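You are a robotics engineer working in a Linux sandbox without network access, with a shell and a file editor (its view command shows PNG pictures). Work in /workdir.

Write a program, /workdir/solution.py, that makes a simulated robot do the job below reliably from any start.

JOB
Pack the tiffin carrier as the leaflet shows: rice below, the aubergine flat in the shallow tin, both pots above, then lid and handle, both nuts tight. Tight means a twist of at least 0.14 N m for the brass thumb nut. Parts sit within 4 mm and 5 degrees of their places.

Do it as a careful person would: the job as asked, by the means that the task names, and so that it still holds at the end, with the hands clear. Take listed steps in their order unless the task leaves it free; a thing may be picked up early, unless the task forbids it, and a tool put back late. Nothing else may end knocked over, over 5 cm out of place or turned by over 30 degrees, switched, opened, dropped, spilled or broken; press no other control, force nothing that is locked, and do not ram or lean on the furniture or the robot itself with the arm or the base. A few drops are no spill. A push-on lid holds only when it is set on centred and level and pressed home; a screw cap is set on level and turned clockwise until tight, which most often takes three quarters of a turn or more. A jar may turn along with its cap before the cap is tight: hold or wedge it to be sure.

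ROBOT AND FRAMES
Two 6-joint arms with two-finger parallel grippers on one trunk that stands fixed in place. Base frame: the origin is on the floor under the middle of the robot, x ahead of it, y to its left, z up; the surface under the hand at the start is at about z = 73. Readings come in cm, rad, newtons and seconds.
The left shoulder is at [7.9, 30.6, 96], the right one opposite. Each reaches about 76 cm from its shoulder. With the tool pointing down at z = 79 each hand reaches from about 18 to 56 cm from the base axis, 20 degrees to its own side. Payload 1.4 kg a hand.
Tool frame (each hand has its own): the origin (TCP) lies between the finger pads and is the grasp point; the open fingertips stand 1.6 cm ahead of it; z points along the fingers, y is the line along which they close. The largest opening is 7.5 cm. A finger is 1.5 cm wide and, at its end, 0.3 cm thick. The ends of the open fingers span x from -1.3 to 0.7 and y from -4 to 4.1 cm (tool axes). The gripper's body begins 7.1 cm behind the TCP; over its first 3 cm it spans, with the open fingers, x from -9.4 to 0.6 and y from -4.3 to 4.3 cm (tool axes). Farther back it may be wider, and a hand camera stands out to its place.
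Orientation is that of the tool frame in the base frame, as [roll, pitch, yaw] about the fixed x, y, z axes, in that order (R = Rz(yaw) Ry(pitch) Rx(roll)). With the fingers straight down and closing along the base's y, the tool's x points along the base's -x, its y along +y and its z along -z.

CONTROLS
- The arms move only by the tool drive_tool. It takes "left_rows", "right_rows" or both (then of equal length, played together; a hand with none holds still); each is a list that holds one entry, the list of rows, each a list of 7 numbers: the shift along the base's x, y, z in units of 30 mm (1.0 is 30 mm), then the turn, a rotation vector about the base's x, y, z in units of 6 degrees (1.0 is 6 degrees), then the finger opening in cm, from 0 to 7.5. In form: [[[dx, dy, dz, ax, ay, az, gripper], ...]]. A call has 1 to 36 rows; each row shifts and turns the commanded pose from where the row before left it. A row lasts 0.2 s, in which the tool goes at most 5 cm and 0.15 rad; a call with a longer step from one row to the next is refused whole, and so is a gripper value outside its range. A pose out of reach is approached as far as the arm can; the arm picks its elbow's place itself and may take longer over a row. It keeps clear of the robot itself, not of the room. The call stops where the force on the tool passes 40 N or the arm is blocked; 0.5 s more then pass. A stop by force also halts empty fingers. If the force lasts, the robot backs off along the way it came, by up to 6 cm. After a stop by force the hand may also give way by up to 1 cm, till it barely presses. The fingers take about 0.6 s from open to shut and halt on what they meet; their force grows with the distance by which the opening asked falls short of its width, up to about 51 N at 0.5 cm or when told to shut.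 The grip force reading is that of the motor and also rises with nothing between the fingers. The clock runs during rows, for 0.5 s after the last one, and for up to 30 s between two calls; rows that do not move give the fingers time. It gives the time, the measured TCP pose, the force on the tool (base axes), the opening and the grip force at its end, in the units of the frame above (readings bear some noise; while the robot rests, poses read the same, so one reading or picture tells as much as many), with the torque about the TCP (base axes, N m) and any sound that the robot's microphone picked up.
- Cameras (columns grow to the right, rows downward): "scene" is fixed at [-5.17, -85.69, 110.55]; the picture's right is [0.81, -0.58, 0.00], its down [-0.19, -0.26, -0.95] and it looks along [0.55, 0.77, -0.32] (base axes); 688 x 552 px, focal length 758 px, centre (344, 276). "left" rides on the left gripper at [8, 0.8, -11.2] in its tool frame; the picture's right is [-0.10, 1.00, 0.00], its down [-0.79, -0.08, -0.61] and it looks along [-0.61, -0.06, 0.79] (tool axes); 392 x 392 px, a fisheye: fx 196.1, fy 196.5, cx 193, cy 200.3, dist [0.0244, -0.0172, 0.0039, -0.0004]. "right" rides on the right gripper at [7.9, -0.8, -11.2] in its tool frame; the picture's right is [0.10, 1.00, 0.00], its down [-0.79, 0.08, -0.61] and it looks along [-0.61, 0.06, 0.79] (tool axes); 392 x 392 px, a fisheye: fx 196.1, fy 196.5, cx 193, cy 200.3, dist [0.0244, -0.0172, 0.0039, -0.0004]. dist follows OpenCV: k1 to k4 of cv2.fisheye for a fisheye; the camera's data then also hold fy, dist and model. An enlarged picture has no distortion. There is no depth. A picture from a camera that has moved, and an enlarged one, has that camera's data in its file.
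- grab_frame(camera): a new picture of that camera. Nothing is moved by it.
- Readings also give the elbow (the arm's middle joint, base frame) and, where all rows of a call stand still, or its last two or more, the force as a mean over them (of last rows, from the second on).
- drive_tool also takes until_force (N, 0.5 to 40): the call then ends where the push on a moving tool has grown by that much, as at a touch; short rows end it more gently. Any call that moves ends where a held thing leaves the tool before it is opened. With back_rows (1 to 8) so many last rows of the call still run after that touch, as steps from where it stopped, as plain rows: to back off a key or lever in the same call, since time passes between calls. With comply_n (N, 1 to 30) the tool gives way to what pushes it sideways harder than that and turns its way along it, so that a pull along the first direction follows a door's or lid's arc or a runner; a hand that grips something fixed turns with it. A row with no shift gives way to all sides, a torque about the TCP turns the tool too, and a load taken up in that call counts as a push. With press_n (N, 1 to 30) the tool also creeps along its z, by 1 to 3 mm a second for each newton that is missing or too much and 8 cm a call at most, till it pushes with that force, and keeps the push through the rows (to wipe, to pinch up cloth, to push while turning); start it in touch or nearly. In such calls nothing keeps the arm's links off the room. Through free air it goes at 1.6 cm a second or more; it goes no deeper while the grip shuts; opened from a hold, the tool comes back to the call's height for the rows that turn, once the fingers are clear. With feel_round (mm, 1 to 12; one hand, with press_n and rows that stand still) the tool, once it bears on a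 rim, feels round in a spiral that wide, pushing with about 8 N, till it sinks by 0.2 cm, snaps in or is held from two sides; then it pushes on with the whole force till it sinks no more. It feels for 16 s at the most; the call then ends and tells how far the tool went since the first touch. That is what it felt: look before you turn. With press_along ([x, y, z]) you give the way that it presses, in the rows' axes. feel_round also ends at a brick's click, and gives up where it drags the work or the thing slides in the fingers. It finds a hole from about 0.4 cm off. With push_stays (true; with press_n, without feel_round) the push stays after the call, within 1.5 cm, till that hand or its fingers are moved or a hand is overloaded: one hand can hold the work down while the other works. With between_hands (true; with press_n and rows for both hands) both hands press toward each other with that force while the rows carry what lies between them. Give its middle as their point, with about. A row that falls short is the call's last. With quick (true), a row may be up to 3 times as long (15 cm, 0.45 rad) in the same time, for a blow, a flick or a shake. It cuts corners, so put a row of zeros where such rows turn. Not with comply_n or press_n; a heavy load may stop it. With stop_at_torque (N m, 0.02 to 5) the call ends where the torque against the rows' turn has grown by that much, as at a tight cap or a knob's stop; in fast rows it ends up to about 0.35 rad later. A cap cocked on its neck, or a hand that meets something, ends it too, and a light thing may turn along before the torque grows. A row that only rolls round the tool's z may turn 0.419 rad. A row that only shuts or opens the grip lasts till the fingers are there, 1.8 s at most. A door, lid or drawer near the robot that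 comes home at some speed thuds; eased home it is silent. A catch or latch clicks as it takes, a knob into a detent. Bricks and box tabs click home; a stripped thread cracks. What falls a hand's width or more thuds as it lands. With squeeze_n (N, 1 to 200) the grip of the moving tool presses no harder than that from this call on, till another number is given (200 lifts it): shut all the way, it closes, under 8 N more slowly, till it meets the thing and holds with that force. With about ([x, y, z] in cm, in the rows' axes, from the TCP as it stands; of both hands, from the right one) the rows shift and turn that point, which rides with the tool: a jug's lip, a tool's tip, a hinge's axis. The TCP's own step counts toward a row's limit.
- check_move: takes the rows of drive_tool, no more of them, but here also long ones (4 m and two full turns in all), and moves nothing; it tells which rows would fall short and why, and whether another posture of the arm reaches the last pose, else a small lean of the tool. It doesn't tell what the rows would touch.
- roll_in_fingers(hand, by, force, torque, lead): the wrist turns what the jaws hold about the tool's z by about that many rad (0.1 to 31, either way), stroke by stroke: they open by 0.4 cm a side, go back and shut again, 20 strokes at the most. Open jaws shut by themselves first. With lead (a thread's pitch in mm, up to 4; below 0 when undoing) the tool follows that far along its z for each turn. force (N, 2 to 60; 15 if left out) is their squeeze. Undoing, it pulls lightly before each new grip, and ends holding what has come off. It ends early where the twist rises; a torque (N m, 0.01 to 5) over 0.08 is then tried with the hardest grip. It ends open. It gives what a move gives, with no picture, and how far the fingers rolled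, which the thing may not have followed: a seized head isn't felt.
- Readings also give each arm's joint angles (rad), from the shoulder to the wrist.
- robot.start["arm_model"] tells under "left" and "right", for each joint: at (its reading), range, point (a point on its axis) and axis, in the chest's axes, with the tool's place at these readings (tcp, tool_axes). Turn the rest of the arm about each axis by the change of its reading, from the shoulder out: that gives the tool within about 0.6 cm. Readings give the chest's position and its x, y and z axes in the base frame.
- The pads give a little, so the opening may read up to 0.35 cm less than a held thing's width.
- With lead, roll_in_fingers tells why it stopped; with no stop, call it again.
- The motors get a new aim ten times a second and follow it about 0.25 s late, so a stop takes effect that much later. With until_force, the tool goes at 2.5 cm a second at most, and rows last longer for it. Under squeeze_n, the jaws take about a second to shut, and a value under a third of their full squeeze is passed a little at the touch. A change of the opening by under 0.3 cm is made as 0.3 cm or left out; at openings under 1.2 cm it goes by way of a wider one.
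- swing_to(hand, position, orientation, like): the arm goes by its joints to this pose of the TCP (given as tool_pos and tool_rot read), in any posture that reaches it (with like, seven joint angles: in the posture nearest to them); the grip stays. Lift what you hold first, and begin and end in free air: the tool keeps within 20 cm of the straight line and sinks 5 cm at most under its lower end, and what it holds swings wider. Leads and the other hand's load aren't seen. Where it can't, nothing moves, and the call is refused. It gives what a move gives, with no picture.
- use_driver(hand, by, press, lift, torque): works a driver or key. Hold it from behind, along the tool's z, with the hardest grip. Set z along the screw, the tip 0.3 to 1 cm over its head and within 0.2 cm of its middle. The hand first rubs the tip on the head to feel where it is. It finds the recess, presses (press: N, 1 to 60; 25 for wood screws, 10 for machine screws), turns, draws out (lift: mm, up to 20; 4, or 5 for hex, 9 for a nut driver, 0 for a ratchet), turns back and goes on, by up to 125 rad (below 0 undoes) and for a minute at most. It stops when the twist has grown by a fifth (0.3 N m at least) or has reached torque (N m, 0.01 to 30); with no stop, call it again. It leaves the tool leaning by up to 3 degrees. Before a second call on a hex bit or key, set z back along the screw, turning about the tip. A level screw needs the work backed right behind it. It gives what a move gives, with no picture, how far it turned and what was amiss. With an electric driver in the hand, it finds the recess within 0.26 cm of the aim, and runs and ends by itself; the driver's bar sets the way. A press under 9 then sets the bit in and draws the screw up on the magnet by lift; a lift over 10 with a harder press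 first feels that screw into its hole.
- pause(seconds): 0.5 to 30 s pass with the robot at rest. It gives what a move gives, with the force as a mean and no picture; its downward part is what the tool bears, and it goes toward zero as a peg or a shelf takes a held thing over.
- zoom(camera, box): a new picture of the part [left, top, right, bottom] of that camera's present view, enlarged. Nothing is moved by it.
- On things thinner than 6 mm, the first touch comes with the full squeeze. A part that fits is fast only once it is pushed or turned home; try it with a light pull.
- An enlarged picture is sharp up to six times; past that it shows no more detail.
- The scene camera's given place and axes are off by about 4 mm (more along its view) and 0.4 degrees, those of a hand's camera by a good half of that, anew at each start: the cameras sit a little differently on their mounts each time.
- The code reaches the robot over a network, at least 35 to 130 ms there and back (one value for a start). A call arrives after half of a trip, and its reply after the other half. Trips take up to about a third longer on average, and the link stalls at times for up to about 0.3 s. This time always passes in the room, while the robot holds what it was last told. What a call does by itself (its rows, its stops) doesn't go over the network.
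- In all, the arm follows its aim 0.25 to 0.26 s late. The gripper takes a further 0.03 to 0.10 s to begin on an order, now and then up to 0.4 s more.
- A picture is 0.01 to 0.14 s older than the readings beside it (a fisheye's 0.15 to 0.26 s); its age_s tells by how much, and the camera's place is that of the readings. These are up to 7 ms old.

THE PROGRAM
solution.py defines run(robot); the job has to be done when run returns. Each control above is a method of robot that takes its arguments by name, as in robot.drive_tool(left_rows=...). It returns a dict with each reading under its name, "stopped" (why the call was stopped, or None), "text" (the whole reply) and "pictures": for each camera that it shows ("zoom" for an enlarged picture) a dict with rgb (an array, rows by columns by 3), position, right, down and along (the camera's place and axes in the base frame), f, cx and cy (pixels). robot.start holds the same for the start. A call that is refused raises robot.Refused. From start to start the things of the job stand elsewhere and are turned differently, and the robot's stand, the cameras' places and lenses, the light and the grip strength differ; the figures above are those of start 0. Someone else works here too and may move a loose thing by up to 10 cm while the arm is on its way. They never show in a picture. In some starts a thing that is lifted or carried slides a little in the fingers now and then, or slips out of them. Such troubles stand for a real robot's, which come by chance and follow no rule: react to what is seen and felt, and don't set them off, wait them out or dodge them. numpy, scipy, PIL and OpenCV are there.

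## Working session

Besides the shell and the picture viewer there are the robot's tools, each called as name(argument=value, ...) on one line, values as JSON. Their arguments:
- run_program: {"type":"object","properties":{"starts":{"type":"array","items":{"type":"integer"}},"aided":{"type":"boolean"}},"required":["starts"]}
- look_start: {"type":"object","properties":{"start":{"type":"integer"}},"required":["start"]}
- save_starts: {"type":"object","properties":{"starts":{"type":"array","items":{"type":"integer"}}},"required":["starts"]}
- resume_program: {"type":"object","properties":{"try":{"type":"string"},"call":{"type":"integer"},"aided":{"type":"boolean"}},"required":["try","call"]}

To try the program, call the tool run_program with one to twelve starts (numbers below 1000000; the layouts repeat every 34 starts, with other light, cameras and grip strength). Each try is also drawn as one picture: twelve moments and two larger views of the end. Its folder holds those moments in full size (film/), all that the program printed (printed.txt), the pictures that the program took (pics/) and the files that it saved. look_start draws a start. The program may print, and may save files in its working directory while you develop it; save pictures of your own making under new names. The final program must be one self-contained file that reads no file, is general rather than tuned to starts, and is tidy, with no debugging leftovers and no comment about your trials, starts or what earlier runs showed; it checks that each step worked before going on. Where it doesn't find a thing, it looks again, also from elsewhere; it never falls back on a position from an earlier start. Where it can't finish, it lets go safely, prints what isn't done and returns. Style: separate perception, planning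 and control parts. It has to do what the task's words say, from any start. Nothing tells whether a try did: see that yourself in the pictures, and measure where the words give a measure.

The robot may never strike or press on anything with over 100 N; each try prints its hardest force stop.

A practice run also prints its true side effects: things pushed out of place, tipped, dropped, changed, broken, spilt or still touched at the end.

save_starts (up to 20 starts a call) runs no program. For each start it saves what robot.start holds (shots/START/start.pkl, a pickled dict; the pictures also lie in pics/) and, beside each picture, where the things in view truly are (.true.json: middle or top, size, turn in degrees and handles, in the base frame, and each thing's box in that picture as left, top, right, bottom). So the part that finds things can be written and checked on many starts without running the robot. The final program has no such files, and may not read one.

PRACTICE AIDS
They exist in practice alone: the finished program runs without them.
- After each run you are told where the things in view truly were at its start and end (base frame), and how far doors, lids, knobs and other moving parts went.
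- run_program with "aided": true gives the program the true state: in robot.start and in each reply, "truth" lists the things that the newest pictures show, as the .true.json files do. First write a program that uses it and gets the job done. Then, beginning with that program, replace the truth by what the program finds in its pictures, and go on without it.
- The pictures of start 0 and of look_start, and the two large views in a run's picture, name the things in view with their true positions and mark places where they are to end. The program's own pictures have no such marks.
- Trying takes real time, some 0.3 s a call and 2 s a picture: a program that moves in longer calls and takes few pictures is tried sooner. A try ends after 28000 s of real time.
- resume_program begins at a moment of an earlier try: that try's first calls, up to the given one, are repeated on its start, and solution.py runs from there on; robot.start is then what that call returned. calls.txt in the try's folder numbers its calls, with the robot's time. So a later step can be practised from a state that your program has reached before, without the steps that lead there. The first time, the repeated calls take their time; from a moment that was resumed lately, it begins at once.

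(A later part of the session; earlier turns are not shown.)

```bash
cd /workdir; cat src/30_fit.py src/32_estimate.py
```

```text
# =============================================================================
# Perception: pictures, and fitting a shape's outline to them
# =============================================================================

FAINT_EDGE, CLEAR_EDGE = 0.014, 0.05  # change of tone per pixel
COLOURED = ('aubergine', 'dal', 'chutney', 'brass')
BOARD_COLOUR = np.array([0.83, 1.0, 0.79])
STEPS = [twist(1e-4 * axis) for axis in np.eye(6)]


def ramp(value, zero, one):
    return np.clip((value - zero) / (one - zero), 0, 1)


def kept(method):
    """Makes a view work out a layer only once."""
    def recall(view, paint):
        if (method, paint) not in view.layers:
            view.layers[method, paint] = method(view, paint)
        return view.layers[method, paint]
    return recall


class View:
    """One picture with its lens. Pixel centres lie at whole numbers."""

    BINS = 8

    def __init__(self, picture, gains=1.0):
        self.rgb = np.ascontiguousarray(picture['rgb'])
        self.size = np.array(self.rgb.shape[1::-1])
        self.focal = np.array([picture['f'], picture.get('fy', picture['f'])])
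        self.centre = np.array([picture['cx'], picture['cy']]) - 0.5
        self.lens = np.r_[picture['dist'][::-1], 1] if picture.get('model') == 'fisheye' else None
        axes = np.c_[picture['right'], picture['down'], picture['along']]
        self.reading = pose(picture['position'], rot(rotvec(axes)))
        self.smooth = cv2.GaussianBlur((self.rgb * gains).astype(np.float32), (0, 0), 0.9)
        self.layers = {}

    def project(self, points):
        """Pixels of points in the camera's frame, and which are in the picture."""
        across = np.hypot(points[..., 0], points[..., 1]) + 1e-9
        if self.lens is None:
            ahead = points[..., 2] > 0.1 * across
            scale = 1 / np.where(ahead, points[..., 2], 1)
        else:
            angle = np.minimum(np.arctan2(across, points[..., 2]), 1.5)
            ahead = angle < 1.03
            scale = angle * np.polyval(self.lens, angle * angle) / across
        pixels = points[..., :2] * scale[..., None] * self.focal + self.centre
        return pixels, ahead & ((pixels > 2) & (pixels < self.size - 3)).all(-1)

    def rays(self, pixels):
        flat = (np.asarray(pixels, float) - self.centre) / self.focal
        if self.lens is None:
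            return unit(np.concatenate([flat, np.ones_like(flat[..., :1])], -1))
        angle = radius = np.linalg.norm(flat, axis=-1, keepdims=True)
        for _ in range(4):
            angle = radius / np.polyval(self.lens, angle * angle)
        return np.concatenate([unit(flat) * np.sin(angle), np.cos(angle)], -1)

    @kept
    def paint(self, name):
        """How much each pixel looks like a material, from 0 to 1."""
        red, green, blue = np.moveaxis(np.log(self.smooth + 4), -1, 0)
        warm, gold = red - green, green - blue
        if name == 'green':
            return ramp(0.5 * gold.clip(max=0.35) - warm, 0.04, 0.2) * ramp(green, 3.0, 3.5)
        if name == 'board':
            return self.filled(self.paint('green'))
        if name == 'aubergine':
            return ramp(warm + gold, 1.0, 1.7) * ramp(gold, 0.45, 0.8)
        if name == 'dal':
            return ramp(gold, 0.65, 1.1) * ramp(warm, 0.6, 0.42)
        if name == 'chutney':
            return ramp(warm, 0.45, 0.9) * ramp(gold, 1.0, 0.7)
        if name == 'brass':
            glare = ramp(gold, 0.1, 0.2) * ramp(green, 5.25, 5.4)
            return np.maximum(ramp(gold, 0.5, 0.8) * ramp(gold - warm, 0.4, 0.7), glare)
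        grey = ramp(np.hypot(2 * (warm - 0.07), gold - 0.08), 0.4, 0.22)
        if name == 'china':
            return grey * ramp(green, 4.5, 4.9)
        if name == 'empty':
            return grey - self.paint('rice')
        if name == 'rice':
            light = self.smooth[..., 1]
            grain = abs(cv2.GaussianBlur(light, (0, 0), 1.2) - cv2.GaussianBlur(light, (0, 0), 3))
            grain = cv2.medianBlur((20 * grain).clip(0, 255).astype(np.uint8), 21) / np.float32(20)
            return grey * ramp(green, 4.3, 4.7) * ramp(grain, 0.5, 1.0)
        return grey if name == 'steel' else np.ones_like(grey)

    def filled(self, layer):
        """A layer whose largest patch is made convex, so that what lies on it leaves no edges."""
        solid = (layer > 0.6).astype(np.uint8)
        contours = cv2.findContours(solid, cv2.RETR_EXTERNAL, cv2.CHAIN_APPROX_NONE)[0]
        if not contours:
            return layer
        rays = self.rays(max(contours, key=cv2.contourArea)[:, 0])
        flat = (rays[:, :2] / rays[:, 2:].clip(0.05)).astype(np.float32)
        hull = rays[cv2.convexHull(flat, returnPoints=False)[:, 0]]
        border = np.linspace(hull, np.roll(hull, -1, 0), 16, axis=1).reshape(-1, 3)
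        patch = cv2.fillPoly(0 * layer, [self.project(border)[0].round().astype(np.int32)], 1)
        return np.maximum(layer, cv2.erode(patch, np.ones((5, 5), np.uint8)))

    @kept
    def tones(self, paint):
        """Layers whose changes mark edges. As logarithms, they keep their contrast in shade."""
        return blend(np.log(self.smooth + 12), paint, paint and self.paint(paint))

    def profiles(self, paint, lines):
        """The tones along lines of pixels, each against the mean of its line."""
        colours = sample(self.smooth, lines) + 12
        return blend(colours / colours.mean(1, keepdims=True), paint,
                     paint and sample(self.paint(paint), lines))

    @kept
    def edge_distances(self, paint):
        """For each direction, how far every pixel is from an edge that faces that way."""
        strength, facing = gradients(self.tones(paint))
        edges = cv2.Canny((1e4 * strength * np.cos(facing)).astype(np.int16),
                          (1e4 * strength * np.sin(facing)).astype(np.int16),
                          1e4 * FAINT_EDGE, 2e4 * FAINT_EDGE, L2gradient=True) > 0
        layers = [edges & (np.cos(2 * (facing - k * np.pi / self.BINS)) > 0.75)
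                  for k in range(self.BINS)]
        return np.array([cv2.distanceTransform((~layer).astype(np.uint8), cv2.DIST_L2, 3)
                         for layer in layers]).clip(0, 999).astype(np.float16)


def blend(colours, name, paint):
    """The layers in which the edges of a thing of some paint show best."""
    red, green, blue = np.moveaxis(colours, -1, 0)
    light = (red + green + blue) / 3
    if name is None:
        return np.dstack([light, 2 * (red - green), green - blue])
    return np.dstack([0.7 * light * (name in COLOURED), 1.5 * paint])


def gradients(layers):
    """Strength and direction of the change in a picture of several layers."""
    dx = cv2.Sobel(layers, cv2.CV_32F, 1, 0, scale=1 / 8)
    dy = cv2.Sobel(layers, cv2.CV_32F, 0, 1, scale=1 / 8)
    cosine, sine = (dx * dx - dy * dy).sum(-1), (2 * dx * dy).sum(-1)
    return np.hypot(cosine, sine) ** 0.5, np.arctan2(sine, cosine) / 2


def sample(layers, pixels):
    pixels = pixels.astype(np.float32)
    return cv2.remap(layers, pixels[..., 0], pixels[..., 1], cv2.INTER_LINEAR,
                     borderMode=cv2.BORDER_REPLICATE)


class Trace:
    """The part of a shape's outline and face that a picture shows."""

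    def __init__(self, view, shape, placed, screens):
        self.view, self.placed, self.paint = view, placed, shape.paint
        self.layer = shape.paint if shape.paint in (*COLOURED, 'board') else None
        eye = inverse(placed)[:3, 3]
        points, tangents, curves = shape.outline(eye)
        facing = np.r_[~shape.hides(eye, points, -0.03), np.ones(len(shape.face), bool)]
        points = np.vstack([points, shape.face])
        pixels, seen = view.project(carry(placed, points))
        seen &= facing
        for screen, frame, margin in screens:
            local = inverse(frame) @ placed
            seen[seen] = ~screen.hides(carry(local, eye), carry(local, points[seen]), margin)
        self.share, self.face = seen.sum() / max(facing.sum(), 1), shape.face[seen[len(curves):]]
        seen = np.flatnonzero(seen[:len(curves)])
        self.points, self.pixels, self.curves = points[seen], pixels[seen], curves[seen]
        self.along = unit(self.shift(self.points + 0.01 * tangents[seen]))
        self.normals = np.c_[-self.along[:, 1], self.along[:, 0]]
        # Pixels moved per unit of the shape's own twist.
        self.motion = np.stack([self.shift(carry(step, self.points)) / 1e-4 for step in STEPS], -1)

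    def shift(self, points):
        return self.view.project(carry(self.placed, points))[0] - self.pixels

    def cells(self, points, twists):
        moved = points + twists[:, None, :3] + np.cross(twists[:, None, 3:], points)
        pixels, shown = self.view.project(carry(self.placed, moved))
        pixels = np.where(shown[..., None], pixels + 0.5, 0).astype(int)
        return pixels[..., 1], pixels[..., 0], shown

    def nearness(self, twists, tolerance, stride=1):
        """For each twist, the share of the outline that comes near an edge."""
        rows, columns, shown = self.cells(self.points[::stride], twists)
        facing = np.arctan2(self.normals[::stride, 1], self.normals[::stride, 0])
        bins = np.round(facing / np.pi * View.BINS).astype(int) % View.BINS
        away = self.view.edge_distances(self.layer)[bins, rows, columns].astype(float)
        return np.where(shown, 1 / (1 + (away / tolerance) ** 3), 0.25).mean(1)

    def painted(self, twists):
        """For each twist, the share of the face that shows its paint."""
        if not len(self.face):
            return np.ones(len(twists))
        rows, columns, shown = self.cells(self.face, twists)
        return np.where(shown, self.view.paint(self.paint)[rows, columns], 0.5).mean(1)

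    def offsets(self, span):
        """Pixels from each outline point to its edge, and how clear that edge is."""
        steps = np.arange(-span - 1, span + 1.1, 0.5)
        line = self.pixels[:, None] + steps[:, None] * self.normals[:, None]
        lines = np.hstack([line + side * self.along[:, None] for side in (-0.7, 0.7)])
        one, other = np.hsplit(self.view.profiles(self.layer, lines), 2)
        tones = (one + other) / 2
        change = np.linalg.norm(tones[:, 2:] - tones[:, :-2], axis=-1)
        before, peak, after = change[:, :-2], change[:, 1:-1], change[:, 2:]
        slant = np.linalg.norm(one - other, axis=-1)[:, 2:-2] / 1.4
        place = steps[2:-2] + 0.25 * (after - before) / np.maximum(2 * peak - before - after, 1e-9)
        found = (peak >= before) & (peak > after) & (peak > FAINT_EDGE) & (slant < 0.7 * peak)
        merit = found * np.minimum(peak, 3 * CLEAR_EDGE) ** 0.5 * np.exp(-(steps[2:-2] / span) ** 2)
        best = np.arange(len(merit)), merit.argmax(1)
        return (np.where(found[best], place[best], 0),
                found[best] * np.minimum(peak[best] / CLEAR_EDGE, 1) ** 0.5)


class Fit:
    """A shape's pose in the frame of a camera, from one picture.

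    `guess` and `spread` are the expected pose and the covariance of its twist.
    `screens` lists (shape, pose, margin) of what may stand in the way.
    """

    def __init__(self, view, shape, guess, spread, screens=()):
        self.view, self.shape, self.screens = view, shape, screens
        self.guess, self.spread = guess, spread + 1e-9 * np.eye(6)
        self.stiffness = np.linalg.inv(self.spread)
        self.pose = guess
        self.quality = self.painted = self.share = self.surprise = 0
        self.information, self.pull = np.zeros((6, 6)), np.zeros(6)
        if self.search():
            self.refine()

    @property
    def merit(self):
        return self.quality + 0.5 * self.painted - 0.003 * self.surprise

    @property
    def good(self):
        """Enough to confirm a thing where it was expected."""
        return (self.quality > 0.42 and self.surprise < 60
                and (self.painted > 0.5 or self.shape.paint not in COLOURED))

    @property
    def convincing(self):
        """Enough to name a thing that was not expected."""
        return self.good and self.painted > 0.6 and self.merit > 0.98

    def trace(self):
        trace = Trace(self.view, self.shape, self.pose, self.screens)
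        return trace if len(trace.points) > 8 else None

    def search(self):
        """Sifts random poses from coarse to fine; tells whether the shape is in view."""
        random = np.random.default_rng(0)
        root = np.linalg.cholesky(self.spread)
        elite, tolerance = np.zeros((1, 6)), np.inf
        for stage in range(7):
            trace = self.trace()
            if not trace:
                return False
            motion = trace.motion.reshape(-1, 6) @ root
            sizes, directions = np.linalg.eigh(2 * motion.T @ motion / len(motion))
            sizes = np.sqrt(sizes.clip(1e-9))
            if sizes[-1] < 1:
                break
            width = np.minimum(1.2 if stage == 0 else 0.7, tolerance / sizes)
            tolerance = max(1.5, min(tolerance / 1.7, sizes[-1] / 4))
            count = 900 if stage == 0 and sizes[-1] > 6 else 250
            twists = np.vstack([elite, elite[random.integers(len(elite), size=count)]
                                + (random.normal(size=(count, 6)) * width) @ (root @ directions).T])
            strain = twists + untwist(inverse(self.guess) @ self.pose)
            score = (trace.nearness(twists, tolerance, 1 + len(trace.points) // 130)
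                     + 0.5 * trace.painted(twists) - 0.003 * ((strain @ self.stiffness) * strain).sum(1))
            poses = [self.pose @ twist(twists[k]) for k in np.argsort(-score)[:10]]
            self.pose = poses[0]
            elite = np.array([untwist(inverse(self.pose) @ other) for other in poses])
            if tolerance == 1.5 and stage:
                break
        return True

    def refine(self):
        """Robust least squares on the distances from the outline to the edges."""
        for span in (5, 3.5, 2.5, 2.5):
            trace = self.trace()
            if not trace:
                return
            slope = np.einsum('ni,nij->nj', trace.normals, trace.motion)
            offset, trust = trace.offsets(span)
            member = (trace.curves == np.unique(trace.curves)[:, None]).astype(float)
            strain = untwist(inverse(self.guess) @ self.pose)
            noise = np.hypot(0.7, self.shape.roughness * np.linalg.norm(slope[:, :3], axis=1))
            rows = np.c_[slope, offset] / noise[:, None]
            step = np.zeros(6)
            for _ in range(4):
                miss = rows[:, 6] - rows[:, :6] @ step
                weight = trust / (1 + (miss * 2.5 / span) ** 2)
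                # Blur and chamfers shift a whole curve, so each curve may have a bias.
                sums = member @ (rows * weight[:, None])
                normal = rows.T @ (rows * weight[:, None]) - sums.T @ (sums / (member @ weight + 3)[:, None])
                step = np.linalg.solve(normal[:6, :6] + self.stiffness,
                                       normal[:6, 6] - self.stiffness @ strain)
            self.pose = self.pose @ twist(step)
        self.quality = np.mean(trust * np.exp(-0.5 * (miss / 1.2) ** 2))
        self.painted, self.share = trace.painted(step[None])[0], trace.share
        self.surprise = (strain + step) @ self.stiffness @ (strain + step)
        self.information, self.pull = normal[:6, :6], normal[:6, 6] - normal[:6, :6] @ step


# =============================================================================
# Perception: one Kalman filter for the arms' errors and the things' places
# =============================================================================

class Hand:
    """Where a hand truly is: its reading, put right by errors of the shoulder and joints.

    A joint's error has a fixed offset, a sag under the arm's weight, a part
    that drifts with the posture and some play.
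    """

    DRIFT = np.array([0.1, 0.12, 0.15, 0.25, 0.25, 0.25]) * DEG
    SIZES = np.r_[1.0, 0.5, 0.5, np.repeat([0.6, 2.2, 2.2, 1.2, 1.2], 3) * DEG, DRIFT, DRIFT / 2]

    def __init__(self, side, linkage, slot):
        self.side, self.linkage, self.slot = side, linkage, slot
        self.errors = np.zeros(len(self.SIZES))
        self.reading = self.pose = self.sensitivity = self.opening = self.mount = None

    @property
    def shape(self):
        return hand_shape(round(self.opening, 2))

    def shoulder_error(self):
        return pose(self.linkage.base) @ twist(self.errors[:6]) @ pose(-self.linkage.base)

    def room(self, wanted):
        """For one true pose or many, the least angle that any joint has left."""
        angles = self.linkage.solve(inverse(self.shoulder_error()) @ wanted)[0] - self.errors[6:12]
        return np.minimum(angles - self.linkage.limits[:, 0], self.linkage.limits[:, 1] - angles).min(-1)

    def corrected(self, reading):
        """The true pose for a reading, and how it moves with each error."""
        _, axes, points = self.linkage.solve(reading)
        lever = (axes * np.cross(carry(reading, (-4, 0, -12)) - points, -EZ)).sum(1) / 30
        mix = np.hstack([np.eye(6), np.diag(lever), np.eye(6), np.eye(6)])
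        result = self.shoulder_error()
        for axis, point, error in zip(axes, points, mix @ self.errors[6:]):
            turn = rot(axis * error)
            result = result @ pose(point - turn @ point, turn)
        return result @ reading, np.c_[adjoint(pose(self.linkage.base)),
                                       np.c_[np.cross(points, axes), axes].T @ mix]

    def refresh(self):
        self.pose, self.sensitivity = self.corrected(self.reading)

    def reading_for(self, wanted):
        reading = wanted
        for _ in range(3):
            reading = reading @ inverse(self.corrected(reading)[0]) @ wanted
        return reading


class Body:
    """A thing or a camera; `local` is its pose in the frame of what carries it."""

    def __init__(self, name, shape, slot):
        self.name, self.shape, self.slot = name, shape, slot
        self.local, self.parent, self.known = np.eye(4), None, False

    @property
    def pose(self):
        return self.local if self.parent is None else self.parent.pose @ self.local

    @property
    def centre(self):
        return carry(self.pose, self.shape.middle)


class Estimate:
    """All that is believed about hands, cameras and things, with its covariance."""

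    def __init__(self):
        self.hands, self.bodies = [], []
        self.covariance = np.zeros((0, 0))
        self.board, self.platter = self.add('board', BOARD), self.add('platter', PLATTER)

    @property
    def things(self):
        return [body for body in self.bodies if body.shape and body.known]

    @property
    def missing(self):
        return [body for body in self.bodies if not body.known]

    def load(self, hand):
        """The thing that a hand carries, if any."""
        return next((body for body in self.things if body.parent is hand), None)

    def extend(self, spread):
        old = len(self.covariance)
        self.covariance = np.pad(self.covariance, (0, len(spread)))
        self.covariance[old:, old:] = spread
        return slice(old, old + len(spread))

    def add_hand(self, side, linkage):
        self.hands.append(Hand(side, linkage, self.extend(np.diag(Hand.SIZES ** 2))))
        return self.hands[-1]

    def add(self, name, shape=None):
        self.bodies.append(Body(name, shape, self.extend(np.zeros((6, 6)))))
        return self.bodies[-1]

    def sensitivity(self, item):
        """How an item's pose in the base frame moves with each unknown."""
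        result = np.zeros((6, len(self.covariance)))
        while isinstance(item, Body):
            result[:, item.slot] = adjoint(item.pose)
            item = item.parent
        if item is not None:
            result[:, item.slot] = item.sensitivity
        return result

    def relation(self, item, other):
        return adjoint(inverse(item.pose)) @ (self.sensitivity(item) - self.sensitivity(other))

    def spread(self, item, other=None):
        """The covariance of an item's pose as seen from another."""
        relation = self.relation(item, other)
        return relation @ self.covariance @ relation.T

    def hand_moved(self, hand, reading, jolt=0.0):
        """Takes a new reading; what was known of drift and play fades with the way gone."""
        if hand.reading is not None:
            way = abs(hand.linkage.solve(reading)[0] - hand.linkage.solve(hand.reading)[0])
            way = way + 0.5 * way.max() + jolt
            keep = np.r_[np.ones(18), np.exp(-way / 1.5), np.exp(-way / 0.02)]
            hand.errors *= keep
            self.covariance[hand.slot] *= keep[:, None]
            self.covariance[:, hand.slot] *= keep
            self.covariance[hand.slot, hand.slot] += np.diag((1 - keep ** 2) * Hand.SIZES ** 2)
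        hand.reading = reading
        hand.refresh()

    def loosen(self, body, spread):
        """A body may have moved by about this much."""
        self.covariance[body.slot, body.slot] += spread

    def put(self, body, local, spread, parent=None):
        """Forgets where a body was."""
        body.local, body.parent, body.known = local, parent, True
        self.covariance[body.slot] = self.covariance[:, body.slot] = 0
        self.loosen(body, spread)

    def hand_over(self, body, parent):
        """A body is carried by another parent from now on."""
        change = np.eye(len(self.covariance))
        change[body.slot] = self.relation(body, parent)
        self.covariance = change @ self.covariance @ change.T
        body.local, body.parent = inverse(parent.pose) @ body.pose if parent else body.pose, parent

    def merge(self, body, whole, local):
        """A body has become a part of another."""
        whole.shape = whole.shape.joined(body.shape, local)
        self.bodies.remove(body)

    def correct(self, step):
        for hand in self.hands:
            hand.errors += step[hand.slot]
            hand.refresh()
        for body in self.bodies:
            body.local = body.local @ twist(step[body.slot])

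    def absorb(self, camera, item, fit):
        """Takes in a fit of a thing or a hand to a camera's picture."""
        sizes, directions = np.linalg.eigh(fit.information)
        sizes, directions = np.sqrt(sizes[sizes > 1e-3]), directions[:, sizes > 1e-3].T
        root = sizes[:, None] * directions
        noise = np.eye(len(root)) + root @ fit.shape.vagueness(inverse(fit.pose)[:3, 3]) @ root.T
        rows = root @ self.relation(item, camera)
        shared = self.covariance @ rows.T
        gain = shared @ np.linalg.inv(rows @ shared + noise)
        total = np.zeros(len(gain))
        for _ in range(2):
            offset = untwist(inverse(item.pose) @ camera.pose @ fit.pose)
            step = gain @ (root @ offset + directions @ fit.pull / sizes + rows @ total) - total
            self.correct(step)
            total += step
        self.covariance -= gain @ shared.T
        self.covariance = (self.covariance + self.covariance.T) / 2

    def floor(self, points):
        """The height of the table, board or platter under some points."""
        heights = np.full(len(points), TABLE_Z)
        for body in (self.board, self.platter):
            if body.known:
                local = carry(inverse(body.pose), points) * (1, 1, 0) + body.shape.middle
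                heights[body.shape.distance(local) < 0] = body.pose[2, 3] + body.shape.height
        return heights

    def screens(self, camera, shape, place, item=None):
        """What may hide parts of a shape at some place from a camera."""
        into = inverse(camera.pose)
        target = carry(into @ place, shape.middle)
        found = [(STAND, into, 0.5)]
        for other in self.hands + self.things:
            frame = into @ other.pose
            middle = carry(frame, other.shape.middle)
            nearest = target * np.clip(middle @ target / (target @ target), 0, 1)
            if other not in (item, self.board) and \
                    np.linalg.norm(middle - nearest) < other.shape.extent + shape.extent:
                found.append((other.shape, frame, 0.1 if isinstance(other, Hand) else -0.03))
        return found
```

```bash
cd /workdir; cat src/34_eye.py src/40_kinematics.py src/42_grips.py
```

```text
# =============================================================================
# Perception: finding and following the things with a hand's camera
# =============================================================================

CELL = 0.3  # cm per cell of a view from above
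DOUBTS = (0.35, 1.0)


def from_above(view, camera, layers, xs, ys, height):
    """A picture's layers laid on a level plane, and which cells the picture shows."""
    grid = np.dstack([*np.meshgrid(xs, ys), np.full((len(ys), len(xs)), height)])
    pixels, shown = view.project(carry(inverse(camera), grid))
    return sample(layers, pixels), shown


def gathered(layer, points, weights):
    """For each cell, the weighted mean of a layer at some points around it."""
    cells = np.round(points[:, :2] / CELL).astype(int)
    half = abs(cells).max()
    kernel = np.zeros((2 * half + 1, 2 * half + 1), np.float32)
    np.add.at(kernel, (half + cells[:, 1], half + cells[:, 0]), weights / len(points))
    return cv2.filter2D(layer, -1, kernel, borderType=cv2.BORDER_CONSTANT)


def sightings(view, camera, shape, floor, xs, ys):
    """Places where a picture seems to show a shape upright, as (score, pose)."""
    level = shape.face[0, 2]
    layers = np.dstack([view.paint(shape.paint), view.tones(None)])
    layers, shown = from_above(view, camera, layers, xs, ys, floor + level)
    strength, facing = gradients(np.ascontiguousarray(layers[..., 1:]))
    strength = shown * ramp(strength, FAINT_EDGE, 2 * CLEAR_EDGE)
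    cosine, sine, paint = strength * np.cos(2 * facing), strength * np.sin(2 * facing), shown * layers[..., 0]
    points, tangents, _ = shape.outline(1000 * EZ)
    keep = abs(points[:, 2] - level) < 0.5
    across = np.arctan2(tangents[keep, 0], -tangents[keep, 1])
    yaws = np.arange(0, np.pi, 5 * DEG) if shape.symmetry else [0.0]
    scores = []
    for yaw in yaws:
        turn = rot(EZ * yaw).T
        scores.append(gathered(cosine, points[keep] @ turn, np.cos(2 * (across + yaw)))
                      + gathered(sine, points[keep] @ turn, np.sin(2 * (across + yaw)))
                      + (0.5 if shape.paint in COLOURED else 0.2) * gathered(paint, shape.face @ turn, 1.0))
    best, found = np.max(scores, axis=0), []
    for _ in range(6):
        row, column = np.unravel_index(best.argmax(), best.shape)
        if best[row, column] > 0.42:
            yaw = yaws[np.argmax([score[row, column] for score in scores])]
            found.append((best[row, column], upright(xs[column], ys[row], floor, yaw)))
        cv2.circle(best, (int(column), int(row)), int(max(shape.radius, 2.2) / CELL), 0, -1)
    return found


class Eye:
    """The camera of one hand. All that it sees goes into the estimate."""

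    def __init__(self, robot, estimate, hand):
        self.robot, self.estimate, self.hand = robot, estimate, hand
        self.gains = np.ones(3)
        self.view = View(robot.start['pictures'][hand.side])
        hand.mount = inverse(hand.reading) @ self.view.reading
        self.camera = estimate.add('camera')
        estimate.put(self.camera, hand.mount, spread_of(0.2, 0.2, 0.3, 0.3), hand)

    def develop(self, picture):
        view = View(picture, self.gains)
        self.estimate.hand_moved(self.hand, view.reading @ inverse(self.hand.mount))
        return view

    def snap(self):
        side = self.hand.side
        self.view = self.develop(self.robot.grab_frame(camera=side)['pictures'][side])
        return self.view

    def close_up(self, centre, radius):
        """An enlarged picture of the ball about a point."""
        towards = carry(inverse(self.camera.pose), centre)
        rim = unit(carry(pose(towards, tipping(towards)), ring(radius, 0, 16)))
        wanted = rim[:, :2] / rim[:, 2:].clip(0.5)
        low, high = wanted.min(0), wanted.max(0)
        pixel, half = self.view.project(np.r_[(low + high) / 2, 1])[0], 30.0
        # The enlarged picture is flat, and spans the corners of the box that is asked for.
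        for _ in range(12):
            corners = self.view.rays(pixel + half * np.array(list(itertools.product(ENDS, ENDS))))
            corners = corners[:, :2] / corners[:, 2:].clip(0.2)
            scale = half / np.ptp(corners, axis=0).max()
            pixel = pixel + scale * (low + high - corners.min(0) - corners.max(0)) / 2
            half = max(33.0, (half + scale * (high - low).max()) / 2)
        half = min(half, self.view.size.min() / 2)
        pixel = pixel.clip(half, self.view.size - half)
        area = np.r_[pixel - half, pixel + half].round().astype(int).tolist()
        return self.develop(self.robot.zoom(camera=self.hand.side, box=area)['pictures']['zoom'])

    def fit(self, view, shape, place, spread, item=None):
        return Fit(view, shape, inverse(self.camera.pose) @ place, spread,
                   self.estimate.screens(self.camera, shape, place, item))

    def track(self, view, item, doubts=()):
        """Fits a thing or the hand where it is expected, and takes in a good fit.

        `doubts` are distances by which it may have slid or tipped; one is believed if it fits far better.
        """
        spread, moved = self.estimate.spread(item, self.camera), None
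        fit = self.fit(view, item.shape, item.pose, spread, item)
        for doubt in doubts:
            if fit.share > 0.3 and not (fit.good and fit.quality > 0.8):
                extra = item.shape.spread(doubt, doubt, *[doubt / np.hypot(item.shape.radius, 2) / DEG] * 2)
                wider = self.fit(view, item.shape, item.pose, spread + extra, item)
                if wider.good and wider.quality > 0.5 and wider.merit > fit.merit + 0.05 + 3 * item.shape.roughness:
                    fit, moved = wider, extra
        if moved is not None:
            self.estimate.loosen(item, moved)
        if fit.good:
            self.estimate.absorb(self.camera, item, fit)
        return fit

    def look(self):
        """Takes a picture and follows what is large enough in it; gives the fits by thing."""
        view = self.snap()
        sizes = {body: body.shape.extent / np.linalg.norm(body.centre - self.camera.pose[:3, 3])
                 for body in self.estimate.things}
        return {body: self.track(view, body) for body in sorted(sizes, key=sizes.get, reverse=True)
                if sizes[body] > 0.07}

    def examine(self, body):
        return self.track(self.close_up(body.centre, body.shape.extent + 2), body, DOUBTS)

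    def find_board(self):
        """Places the board on the green of the last picture."""
        xs, ys = np.arange(0.0, 100), np.arange(-80.0, 80)
        green, shown = from_above(self.view, self.camera.pose, self.view.paint('board'), xs, ys, BOARD_Z)
        cover = cv2.boxFilter(shown * (green - 0.3), -1, (2 * BOARD_HALF).astype(int).tolist())
        row, column = np.unravel_index(cover.argmax(), cover.shape)
        board = self.estimate.board
        self.estimate.put(board, upright(xs[column], ys[row], TABLE_Z), spread_of(2.5, 0.02, 0.02, 3))
        board.known = self.track(self.view, board).good

    def find_platter(self):
        platter = self.estimate.platter
        for _, place in [] if platter.known else self.leads(PLATTER)[:1]:
            fit = self.fit(self.view, PLATTER, place, PLATTER.spread(0.4, 0.6, 2, 3))
            if fit.convincing and fit.quality > 0.75 and fit.share > 0.45:
                self.estimate.put(platter, place, PLATTER.spread(2, 0.02, 0.05, 5))
                self.estimate.absorb(self.camera, platter, fit)
                for body in self.estimate.things:
                    if body.shape not in FIXED and PLATTER.distance(carry(inverse(place), body.pose[:3, 3])) < 1.5:
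                        body.known = False

    def calibrate(self):
        """Learns the camera's colour cast from the board and its mount from the fingers."""
        green = self.view.smooth[self.view.paint('green') > 0.5]
        if len(green) > 2000:
            self.gains *= BOARD_COLOUR / np.median(green / green[:, 1:2], axis=0)
        self.track(self.view, self.hand)

    def leads(self, shape):
        xs, ys = (np.arange(middle - half - 14, middle + half + 14, CELL)
                  for middle, half in zip(self.estimate.board.pose[:2, 3], BOARD_HALF))
        ys = ys[abs(ys - self.camera.pose[1, 3]) < 40]
        return sightings(self.view, self.camera.pose, shape, BOARD_Z, xs, ys)

    def sight_line(self, shape, place):
        return carry(place, shape.face[0] * EZ) - self.camera.pose[:3, 3]

    def recognise(self, view, shape, place):
        """Fits of a shape near a sighting, as (merit, fit, whether it stands flat)."""
        ray = self.sight_line(shape, place)
        face, ray = self.camera.pose[:3, 3] + ray, ray / ray[2]
        shift = adjoint(inverse(place) @ self.camera.pose)
        doubt = np.diag(shift @ self.estimate.spread(self.camera) @ shift.T)

        def attempt(guess, across, tilt, up):
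            spread = shape.spread(across, 0.1, np.hypot(tilt, doubt[3:5].max() ** 0.5 / DEG), 3)
            along = ray @ guess[:3, :3]
            spread[:3, :3] += (up ** 2 + doubt[2]) * np.outer(along, along)
            return self.fit(view, shape, guess, spread)

        found, sure = [], False
        for height in np.unique(self.estimate.floor(face + disc(2.5, 0))):
            flat = pose(place[:3, 3] + ray * (height - place[2, 3]), place[:3, :3])
            under = self.estimate.floor(carry(flat, ring(0.4 * shape.radius, 0, 8)))
            if under.max() == height:
                fit = attempt(flat, 0.4, 0.5, 0.1)
                found.append((fit.merit + 0.05, fit, True))
                sure |= under.min() > TABLE_Z and under.min() == height and fit.quality > 0.6
        if shape.paint in COLOURED and not sure:
            for axis in [EZ, *ring(0.5, 0.87, 6), *(ring(1, 0, 8) if shape is NUT else ())]:
                leaning = pose(face - axis * shape.height * (0.5 if shape is NUT else 1), tipping(axis))
                fit = attempt(leaning, 0.35, 11, 0.8)
                found.append((fit.merit - 0.04 * (1 - axis[2]), fit, False))
        return found

    def discover(self):
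        """Searches the last picture for the things whose places are not known."""
        estimate = self.estimate
        self.find_platter()
        shapes = dict.fromkeys(body.shape for body in estimate.missing if body.shape not in FIXED)
        leads = [(score, shape, place) for shape in shapes for score, place in self.leads(shape)]
        leads = [lead[1:] for lead in sorted(leads, key=lambda lead: -lead[0] - 0.03 * lead[1].radius)]

        def aside(one, other):
            return np.linalg.norm(np.cross(self.sight_line(*one), unit(self.sight_line(*other))))

        for lead in leads:
            shape, place = lead
            wanted = {body.shape: body for body in estimate.missing}
            if shape not in wanted or any(
                    aside(lead, (body.shape, body.pose)) < body.shape.face[:, 1].max() + 0.5
                    for body in estimate.things if body.shape not in FIXED):
                continue
            rough = self.fit(self.view, shape, place, shape.spread(0.4, 0.6, 2, 3))
            if rough.share < 0.7 or rough.merit < (0.6 if shape.paint in COLOURED else 0.7):
                continue
            close = self.close_up(carry(place, shape.middle), shape.extent + 1.5)
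            found = [result for rival in leads
                     if rival[0] in wanted and aside(lead, rival) < 1.5 and rival[0].radius > 0.7 * shape.radius
                     for result in self.recognise(close, *rival)]
            # The dal in its pot may pass for a round, but no round passes for a pot.
            _, fit, flat = max(found, key=lambda result: result[0] - 0.15 * (result[1].shape is ROUND),
                               default=(0, None, False))
            if fit and fit.convincing:
                spread = fit.shape.spread(2, 0.02, 0.05, 5) if flat else fit.shape.spread(1, 1, 11, 0)
                estimate.put(wanted[fit.shape], self.camera.pose @ (fit.guess if flat else fit.pose), spread)
                estimate.absorb(self.camera, wanted[fit.shape], fit)


# =============================================================================
# Planning: reach
# =============================================================================

DOWN = np.diag([-1.0, 1.0, -1.0])
SIDES = {'left': 1, 'right': -1}
JOINTS = [0, 1, 3, 4, 5, 6]


def hand_pose(position, yaw=0.0, lean=0.0):
    """Fingers down; yaw turns the hand, lean tips the fingers away from the camera."""
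    return pose(position, rot(EZ * yaw) @ DOWN @ rot(-EY * lean))


class Linkage:
    """The joints of one arm, solved in closed form from the tool's pose."""

    def __init__(self, model, chest):
        points = np.array(model['point'])[JOINTS] + chest
        axes = np.array(model['axis'])[JOINTS]
        tool = pose(np.add(model['tcp'], chest), np.array(model['tool_axes']).T)
        wrist = points[5] + axes[5] * ((points[4] - points[5]) @ axes[5])
        self.base = np.r_[points[0, :2], points[1, 2]]
        self.links = np.linalg.norm(np.diff([self.base, *points[1:4], wrist], axis=0), axis=1)
        self.wrist = carry(inverse(tool), wrist)
        angles, own_axes, _ = self.solve(tool)
        sign = np.sign((own_axes * axes).sum(1))[:, None]
        travel = np.array(model['range'])[JOINTS] - np.array(model['at'])[JOINTS, None]
        self.limits = np.sort(angles[:, None] + sign * travel)
        self.limits[2, 0] = max(self.limits[2, 0], 0.35)  # keeps the elbow bent

    def solve(self, tool):
        """Angle, axis and a point of each joint, for one pose or many."""
        offset, upper, fore, last = self.links
        x, z = tool[..., :3, 0], tool[..., :3, 2]
        wrist = tool[..., :3, 3] + tool[..., :3, :3] @ self.wrist
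        out = unit((wrist - self.base) * [1, 1, 0])
        pitch = np.cross(EZ, out)
        link = unit(z - pitch * (z * pitch).sum(-1, keepdims=True))
        swivel = np.cross(pitch, link)
        shoulder, knuckle = self.base + offset * out, wrist - last * link
        ahead, up = ((knuckle - shoulder) * out).sum(-1), (knuckle - shoulder)[..., 2]
        cosine = (ahead ** 2 + up ** 2 - upper ** 2 - fore ** 2) / (2 * upper * fore)
        bend = np.arccos(np.clip(cosine, -1, 1))
        lift = np.arctan2(ahead, up) - np.arctan2(fore * np.sin(bend), upper + fore * np.cos(bend))
        slope = np.arctan2((link * out).sum(-1), link[..., 2]) % (2 * np.pi)
        elbow = shoulder + upper * (out * np.sin(lift)[..., None] + EZ * np.cos(lift)[..., None])
        angles = [np.arctan2(out[..., 1], out[..., 0]), lift, bend, slope - lift - bend,
                  np.arctan2((np.cross(link, z) * swivel).sum(-1), (link * z).sum(-1)),
                  np.arctan2((np.cross(swivel, x) * z).sum(-1), (swivel * x).sum(-1))]
        return (np.stack(angles, -1),
                np.stack([EZ + 0 * z, pitch, pitch, pitch, swivel, z], -2),
                np.stack([self.base + 0 * z, shoulder, elbow, knuckle, wrist, wrist], -2))


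# =============================================================================
# Planning: grips, and the room that a hand needs
# =============================================================================

OPEN = 7.5
ROOMY = 2.0  # more clearance than this is of no further use
LEANS = np.radians([0, 11, -11, 22, -22, 33, -30])


class Grips:
    """The ways to hold a shape, as tool poses in its frame.

    `poses[turn, kind]` runs over the turns that leave the shape looking the
    same. Each of `spots` is (pose, cost) of the top of what the fingers pinch;
    they go `depth` below it.
    """

    def __init__(self, shape, width, squeeze, depth, spots, offset=0.2, slack=2.0):
        self.width, self.squeeze, self.depth = width, squeeze, depth
        self.before, self.after = min(width + 2.0, OPEN), width + slack
        tip, *corners, _ = FINGER[0]
        kinds, costs = [], []
        for (spot, cost), lean in itertools.product(spots, LEANS):
            tool = hand_pose((0, 0, 0), 0, lean) @ pose((offset, 0, depth / 2 - tip))
            lowest = carry(tool, [(x, 0, tip) for x in corners])[:, 2].min()
            kinds.append(spot @ raised(tool, -depth - lowest))
            costs.append(cost + 3 * lean ** 2)
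        turns = np.linspace(0, 2 * np.pi, shape.symmetry or 24, endpoint=False)
        self.poses = np.array([turned(yaw) for yaw in turns])[:, None] @ np.array(kinds)
        self.costs = np.array(costs)


def on_top(height):
    return [(pose(EZ * height), 0.0)]


def wall_grips(tin, depth):
    wall = pose((0, (TIN_RADIUS + TIN_BORE) / 2, tin.height))
    return Grips(tin, 0.25, 200, depth,
                 [(turned(aside) @ wall @ turned(flip), 1.5 * abs(aside))
                  for aside in np.radians([0, 12, -12, 26, -26, 45, -45, 62, -62]) for flip in (0, np.pi)], 0.4)


GRIPS = {
    FRAME: Grips(FRAME, 0.6, 200, 4.0, [(at_rod(1, ROD_HEIGHT) @ turned(yaw), 5 * np.cos(yaw) ** 2)
                                        for yaw in np.arange(0, 2 * np.pi, 15 * DEG)], 0.6),
    RICE_TIN: wall_grips(RICE_TIN, 1.4),
    SHALLOW_TIN: wall_grips(SHALLOW_TIN, 2.0),
    DEEP_TIN: wall_grips(DEEP_TIN, 2.2),
    ROUND: Grips(ROUND, 4.75, 3.5, 1.35, on_top(1.7), slack=0.7),
    DAL_POT: Grips(DAL_POT, 5.6, 15, 1.9, on_top(3.37), slack=0.7),
    CHUTNEY_POT: Grips(CHUTNEY_POT, 5.6, 15, 1.9, on_top(3.37), slack=0.7),
    LID: Grips(LID, 2.6, 25, 1.3, on_top(2.43)),
    BAR: Grips(BAR, 1.5, 30, 2.0, on_top(4.95)),
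    NUT: Grips(NUT, 2.5, 20, 1.15, on_top(1.6), 0.1, slack=1.4),
}


@cache
def hand_balls(opening):
    """Centres in the tool's frame and radii of balls that fill the gripper.

    They grow with the distance from the fingertips, as the doubt about them does.
    """
    sections = np.array(FINGER[::-1]).T
    balls = []
    for z in (1.42, 1.0, 0.55, 0.1, -0.4, -0.9, -1.5, -2.2, -3.0, -3.9, -4.8, -5.8):
        back, front, thick = (np.interp(z, sections[0], values) for values in sections[1:])
        balls += [(x, end * (opening + thick) / 2, z, thick / 2) for end in ENDS
                  for x in np.linspace(back + thick / 2, front - thick / 2, 3 if z > -1 else 5)]
    balls += [(x, y, -7.7, 1.1) for x in np.linspace(-8.3, -0.5, 5) for y in np.linspace(-3.4, 3.4, 4)]
    balls += [(-4.4, 0, z, 3.2) for z in (-11, -14, -17, -20)]
    balls += [(x, 0, -12.8, 0.7) for x in (0.5, 2.5, 4.5, 6.5)] + [(8.8, 0, -12.5, 2.3)]
    balls = np.array(balls)
    return balls[:, :3], balls[:, 3] + 0.03 * np.linalg.norm(balls[:, [0, 2]] - (0, 1.5), axis=1)


def arm_balls(hand, tools, opening):
    """Centres and radii of balls that fill a hand and its wrist at some tool poses."""
    centres, radii = hand_balls(round(opening, 1))
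    _, axes, points = hand.linkage.solve(tools)
    wrist = np.stack([points[..., 4, :] - 4.5 * axes[..., 4, :], points[..., 3, :]], -2)
    centres = centres @ np.swapaxes(tools[..., :3, :3], -1, -2) + tools[..., None, :3, 3]
    return np.concatenate([centres, wrist], -2), np.r_[radii, 4.2, 4.5]


def clearance(centres, radii, shape, place):
    """How far each set of balls stays from a shape at some place."""
    points = carry(inverse(place), centres)
    radii = np.broadcast_to(radii, points.shape[:-1])
    gaps = np.full(radii.shape, ROOMY)
    near = ((np.hypot(points[..., 0], points[..., 1]) < shape.radius + radii + ROOMY)
            & (points[..., 2] < shape.height + radii + ROOMY))
    if near.any():
        gaps[near] = np.minimum(shape.distance(points[near]) - radii[near], ROOMY)
    return gaps.min(-1)


def tightness(room, least, scale):
    """A cost that grows as some room runs out."""
    return np.where(room > least, scale / np.maximum(room, least), np.inf)


def reach_costs(hand, tools):
    return tightness(hand.room(tools), 0.05, 0.15)


def clearance_costs(hand, tools, rise, opening, obstacles):
    column = raised(tools[..., None, :, :], np.linspace(0, rise, 1 + int(rise / 4)))
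    balls = arm_balls(hand, column, opening)
    return sum(tightness(clearance(*balls, *obstacle).min(-1), 0.06, 0.35) - 0.35 / ROOMY
               for obstacle in obstacles)


def descent_costs(hand, tools, rise, opening, obstacles):
    """The cost of coming straight down by `rise` to each of some tool poses."""
    costs = np.maximum(reach_costs(hand, tools), reach_costs(hand, raised(tools, rise)))
    within = np.isfinite(costs)
    costs[within] += clearance_costs(hand, tools[within], rise, opening, obstacles)
    return costs
```

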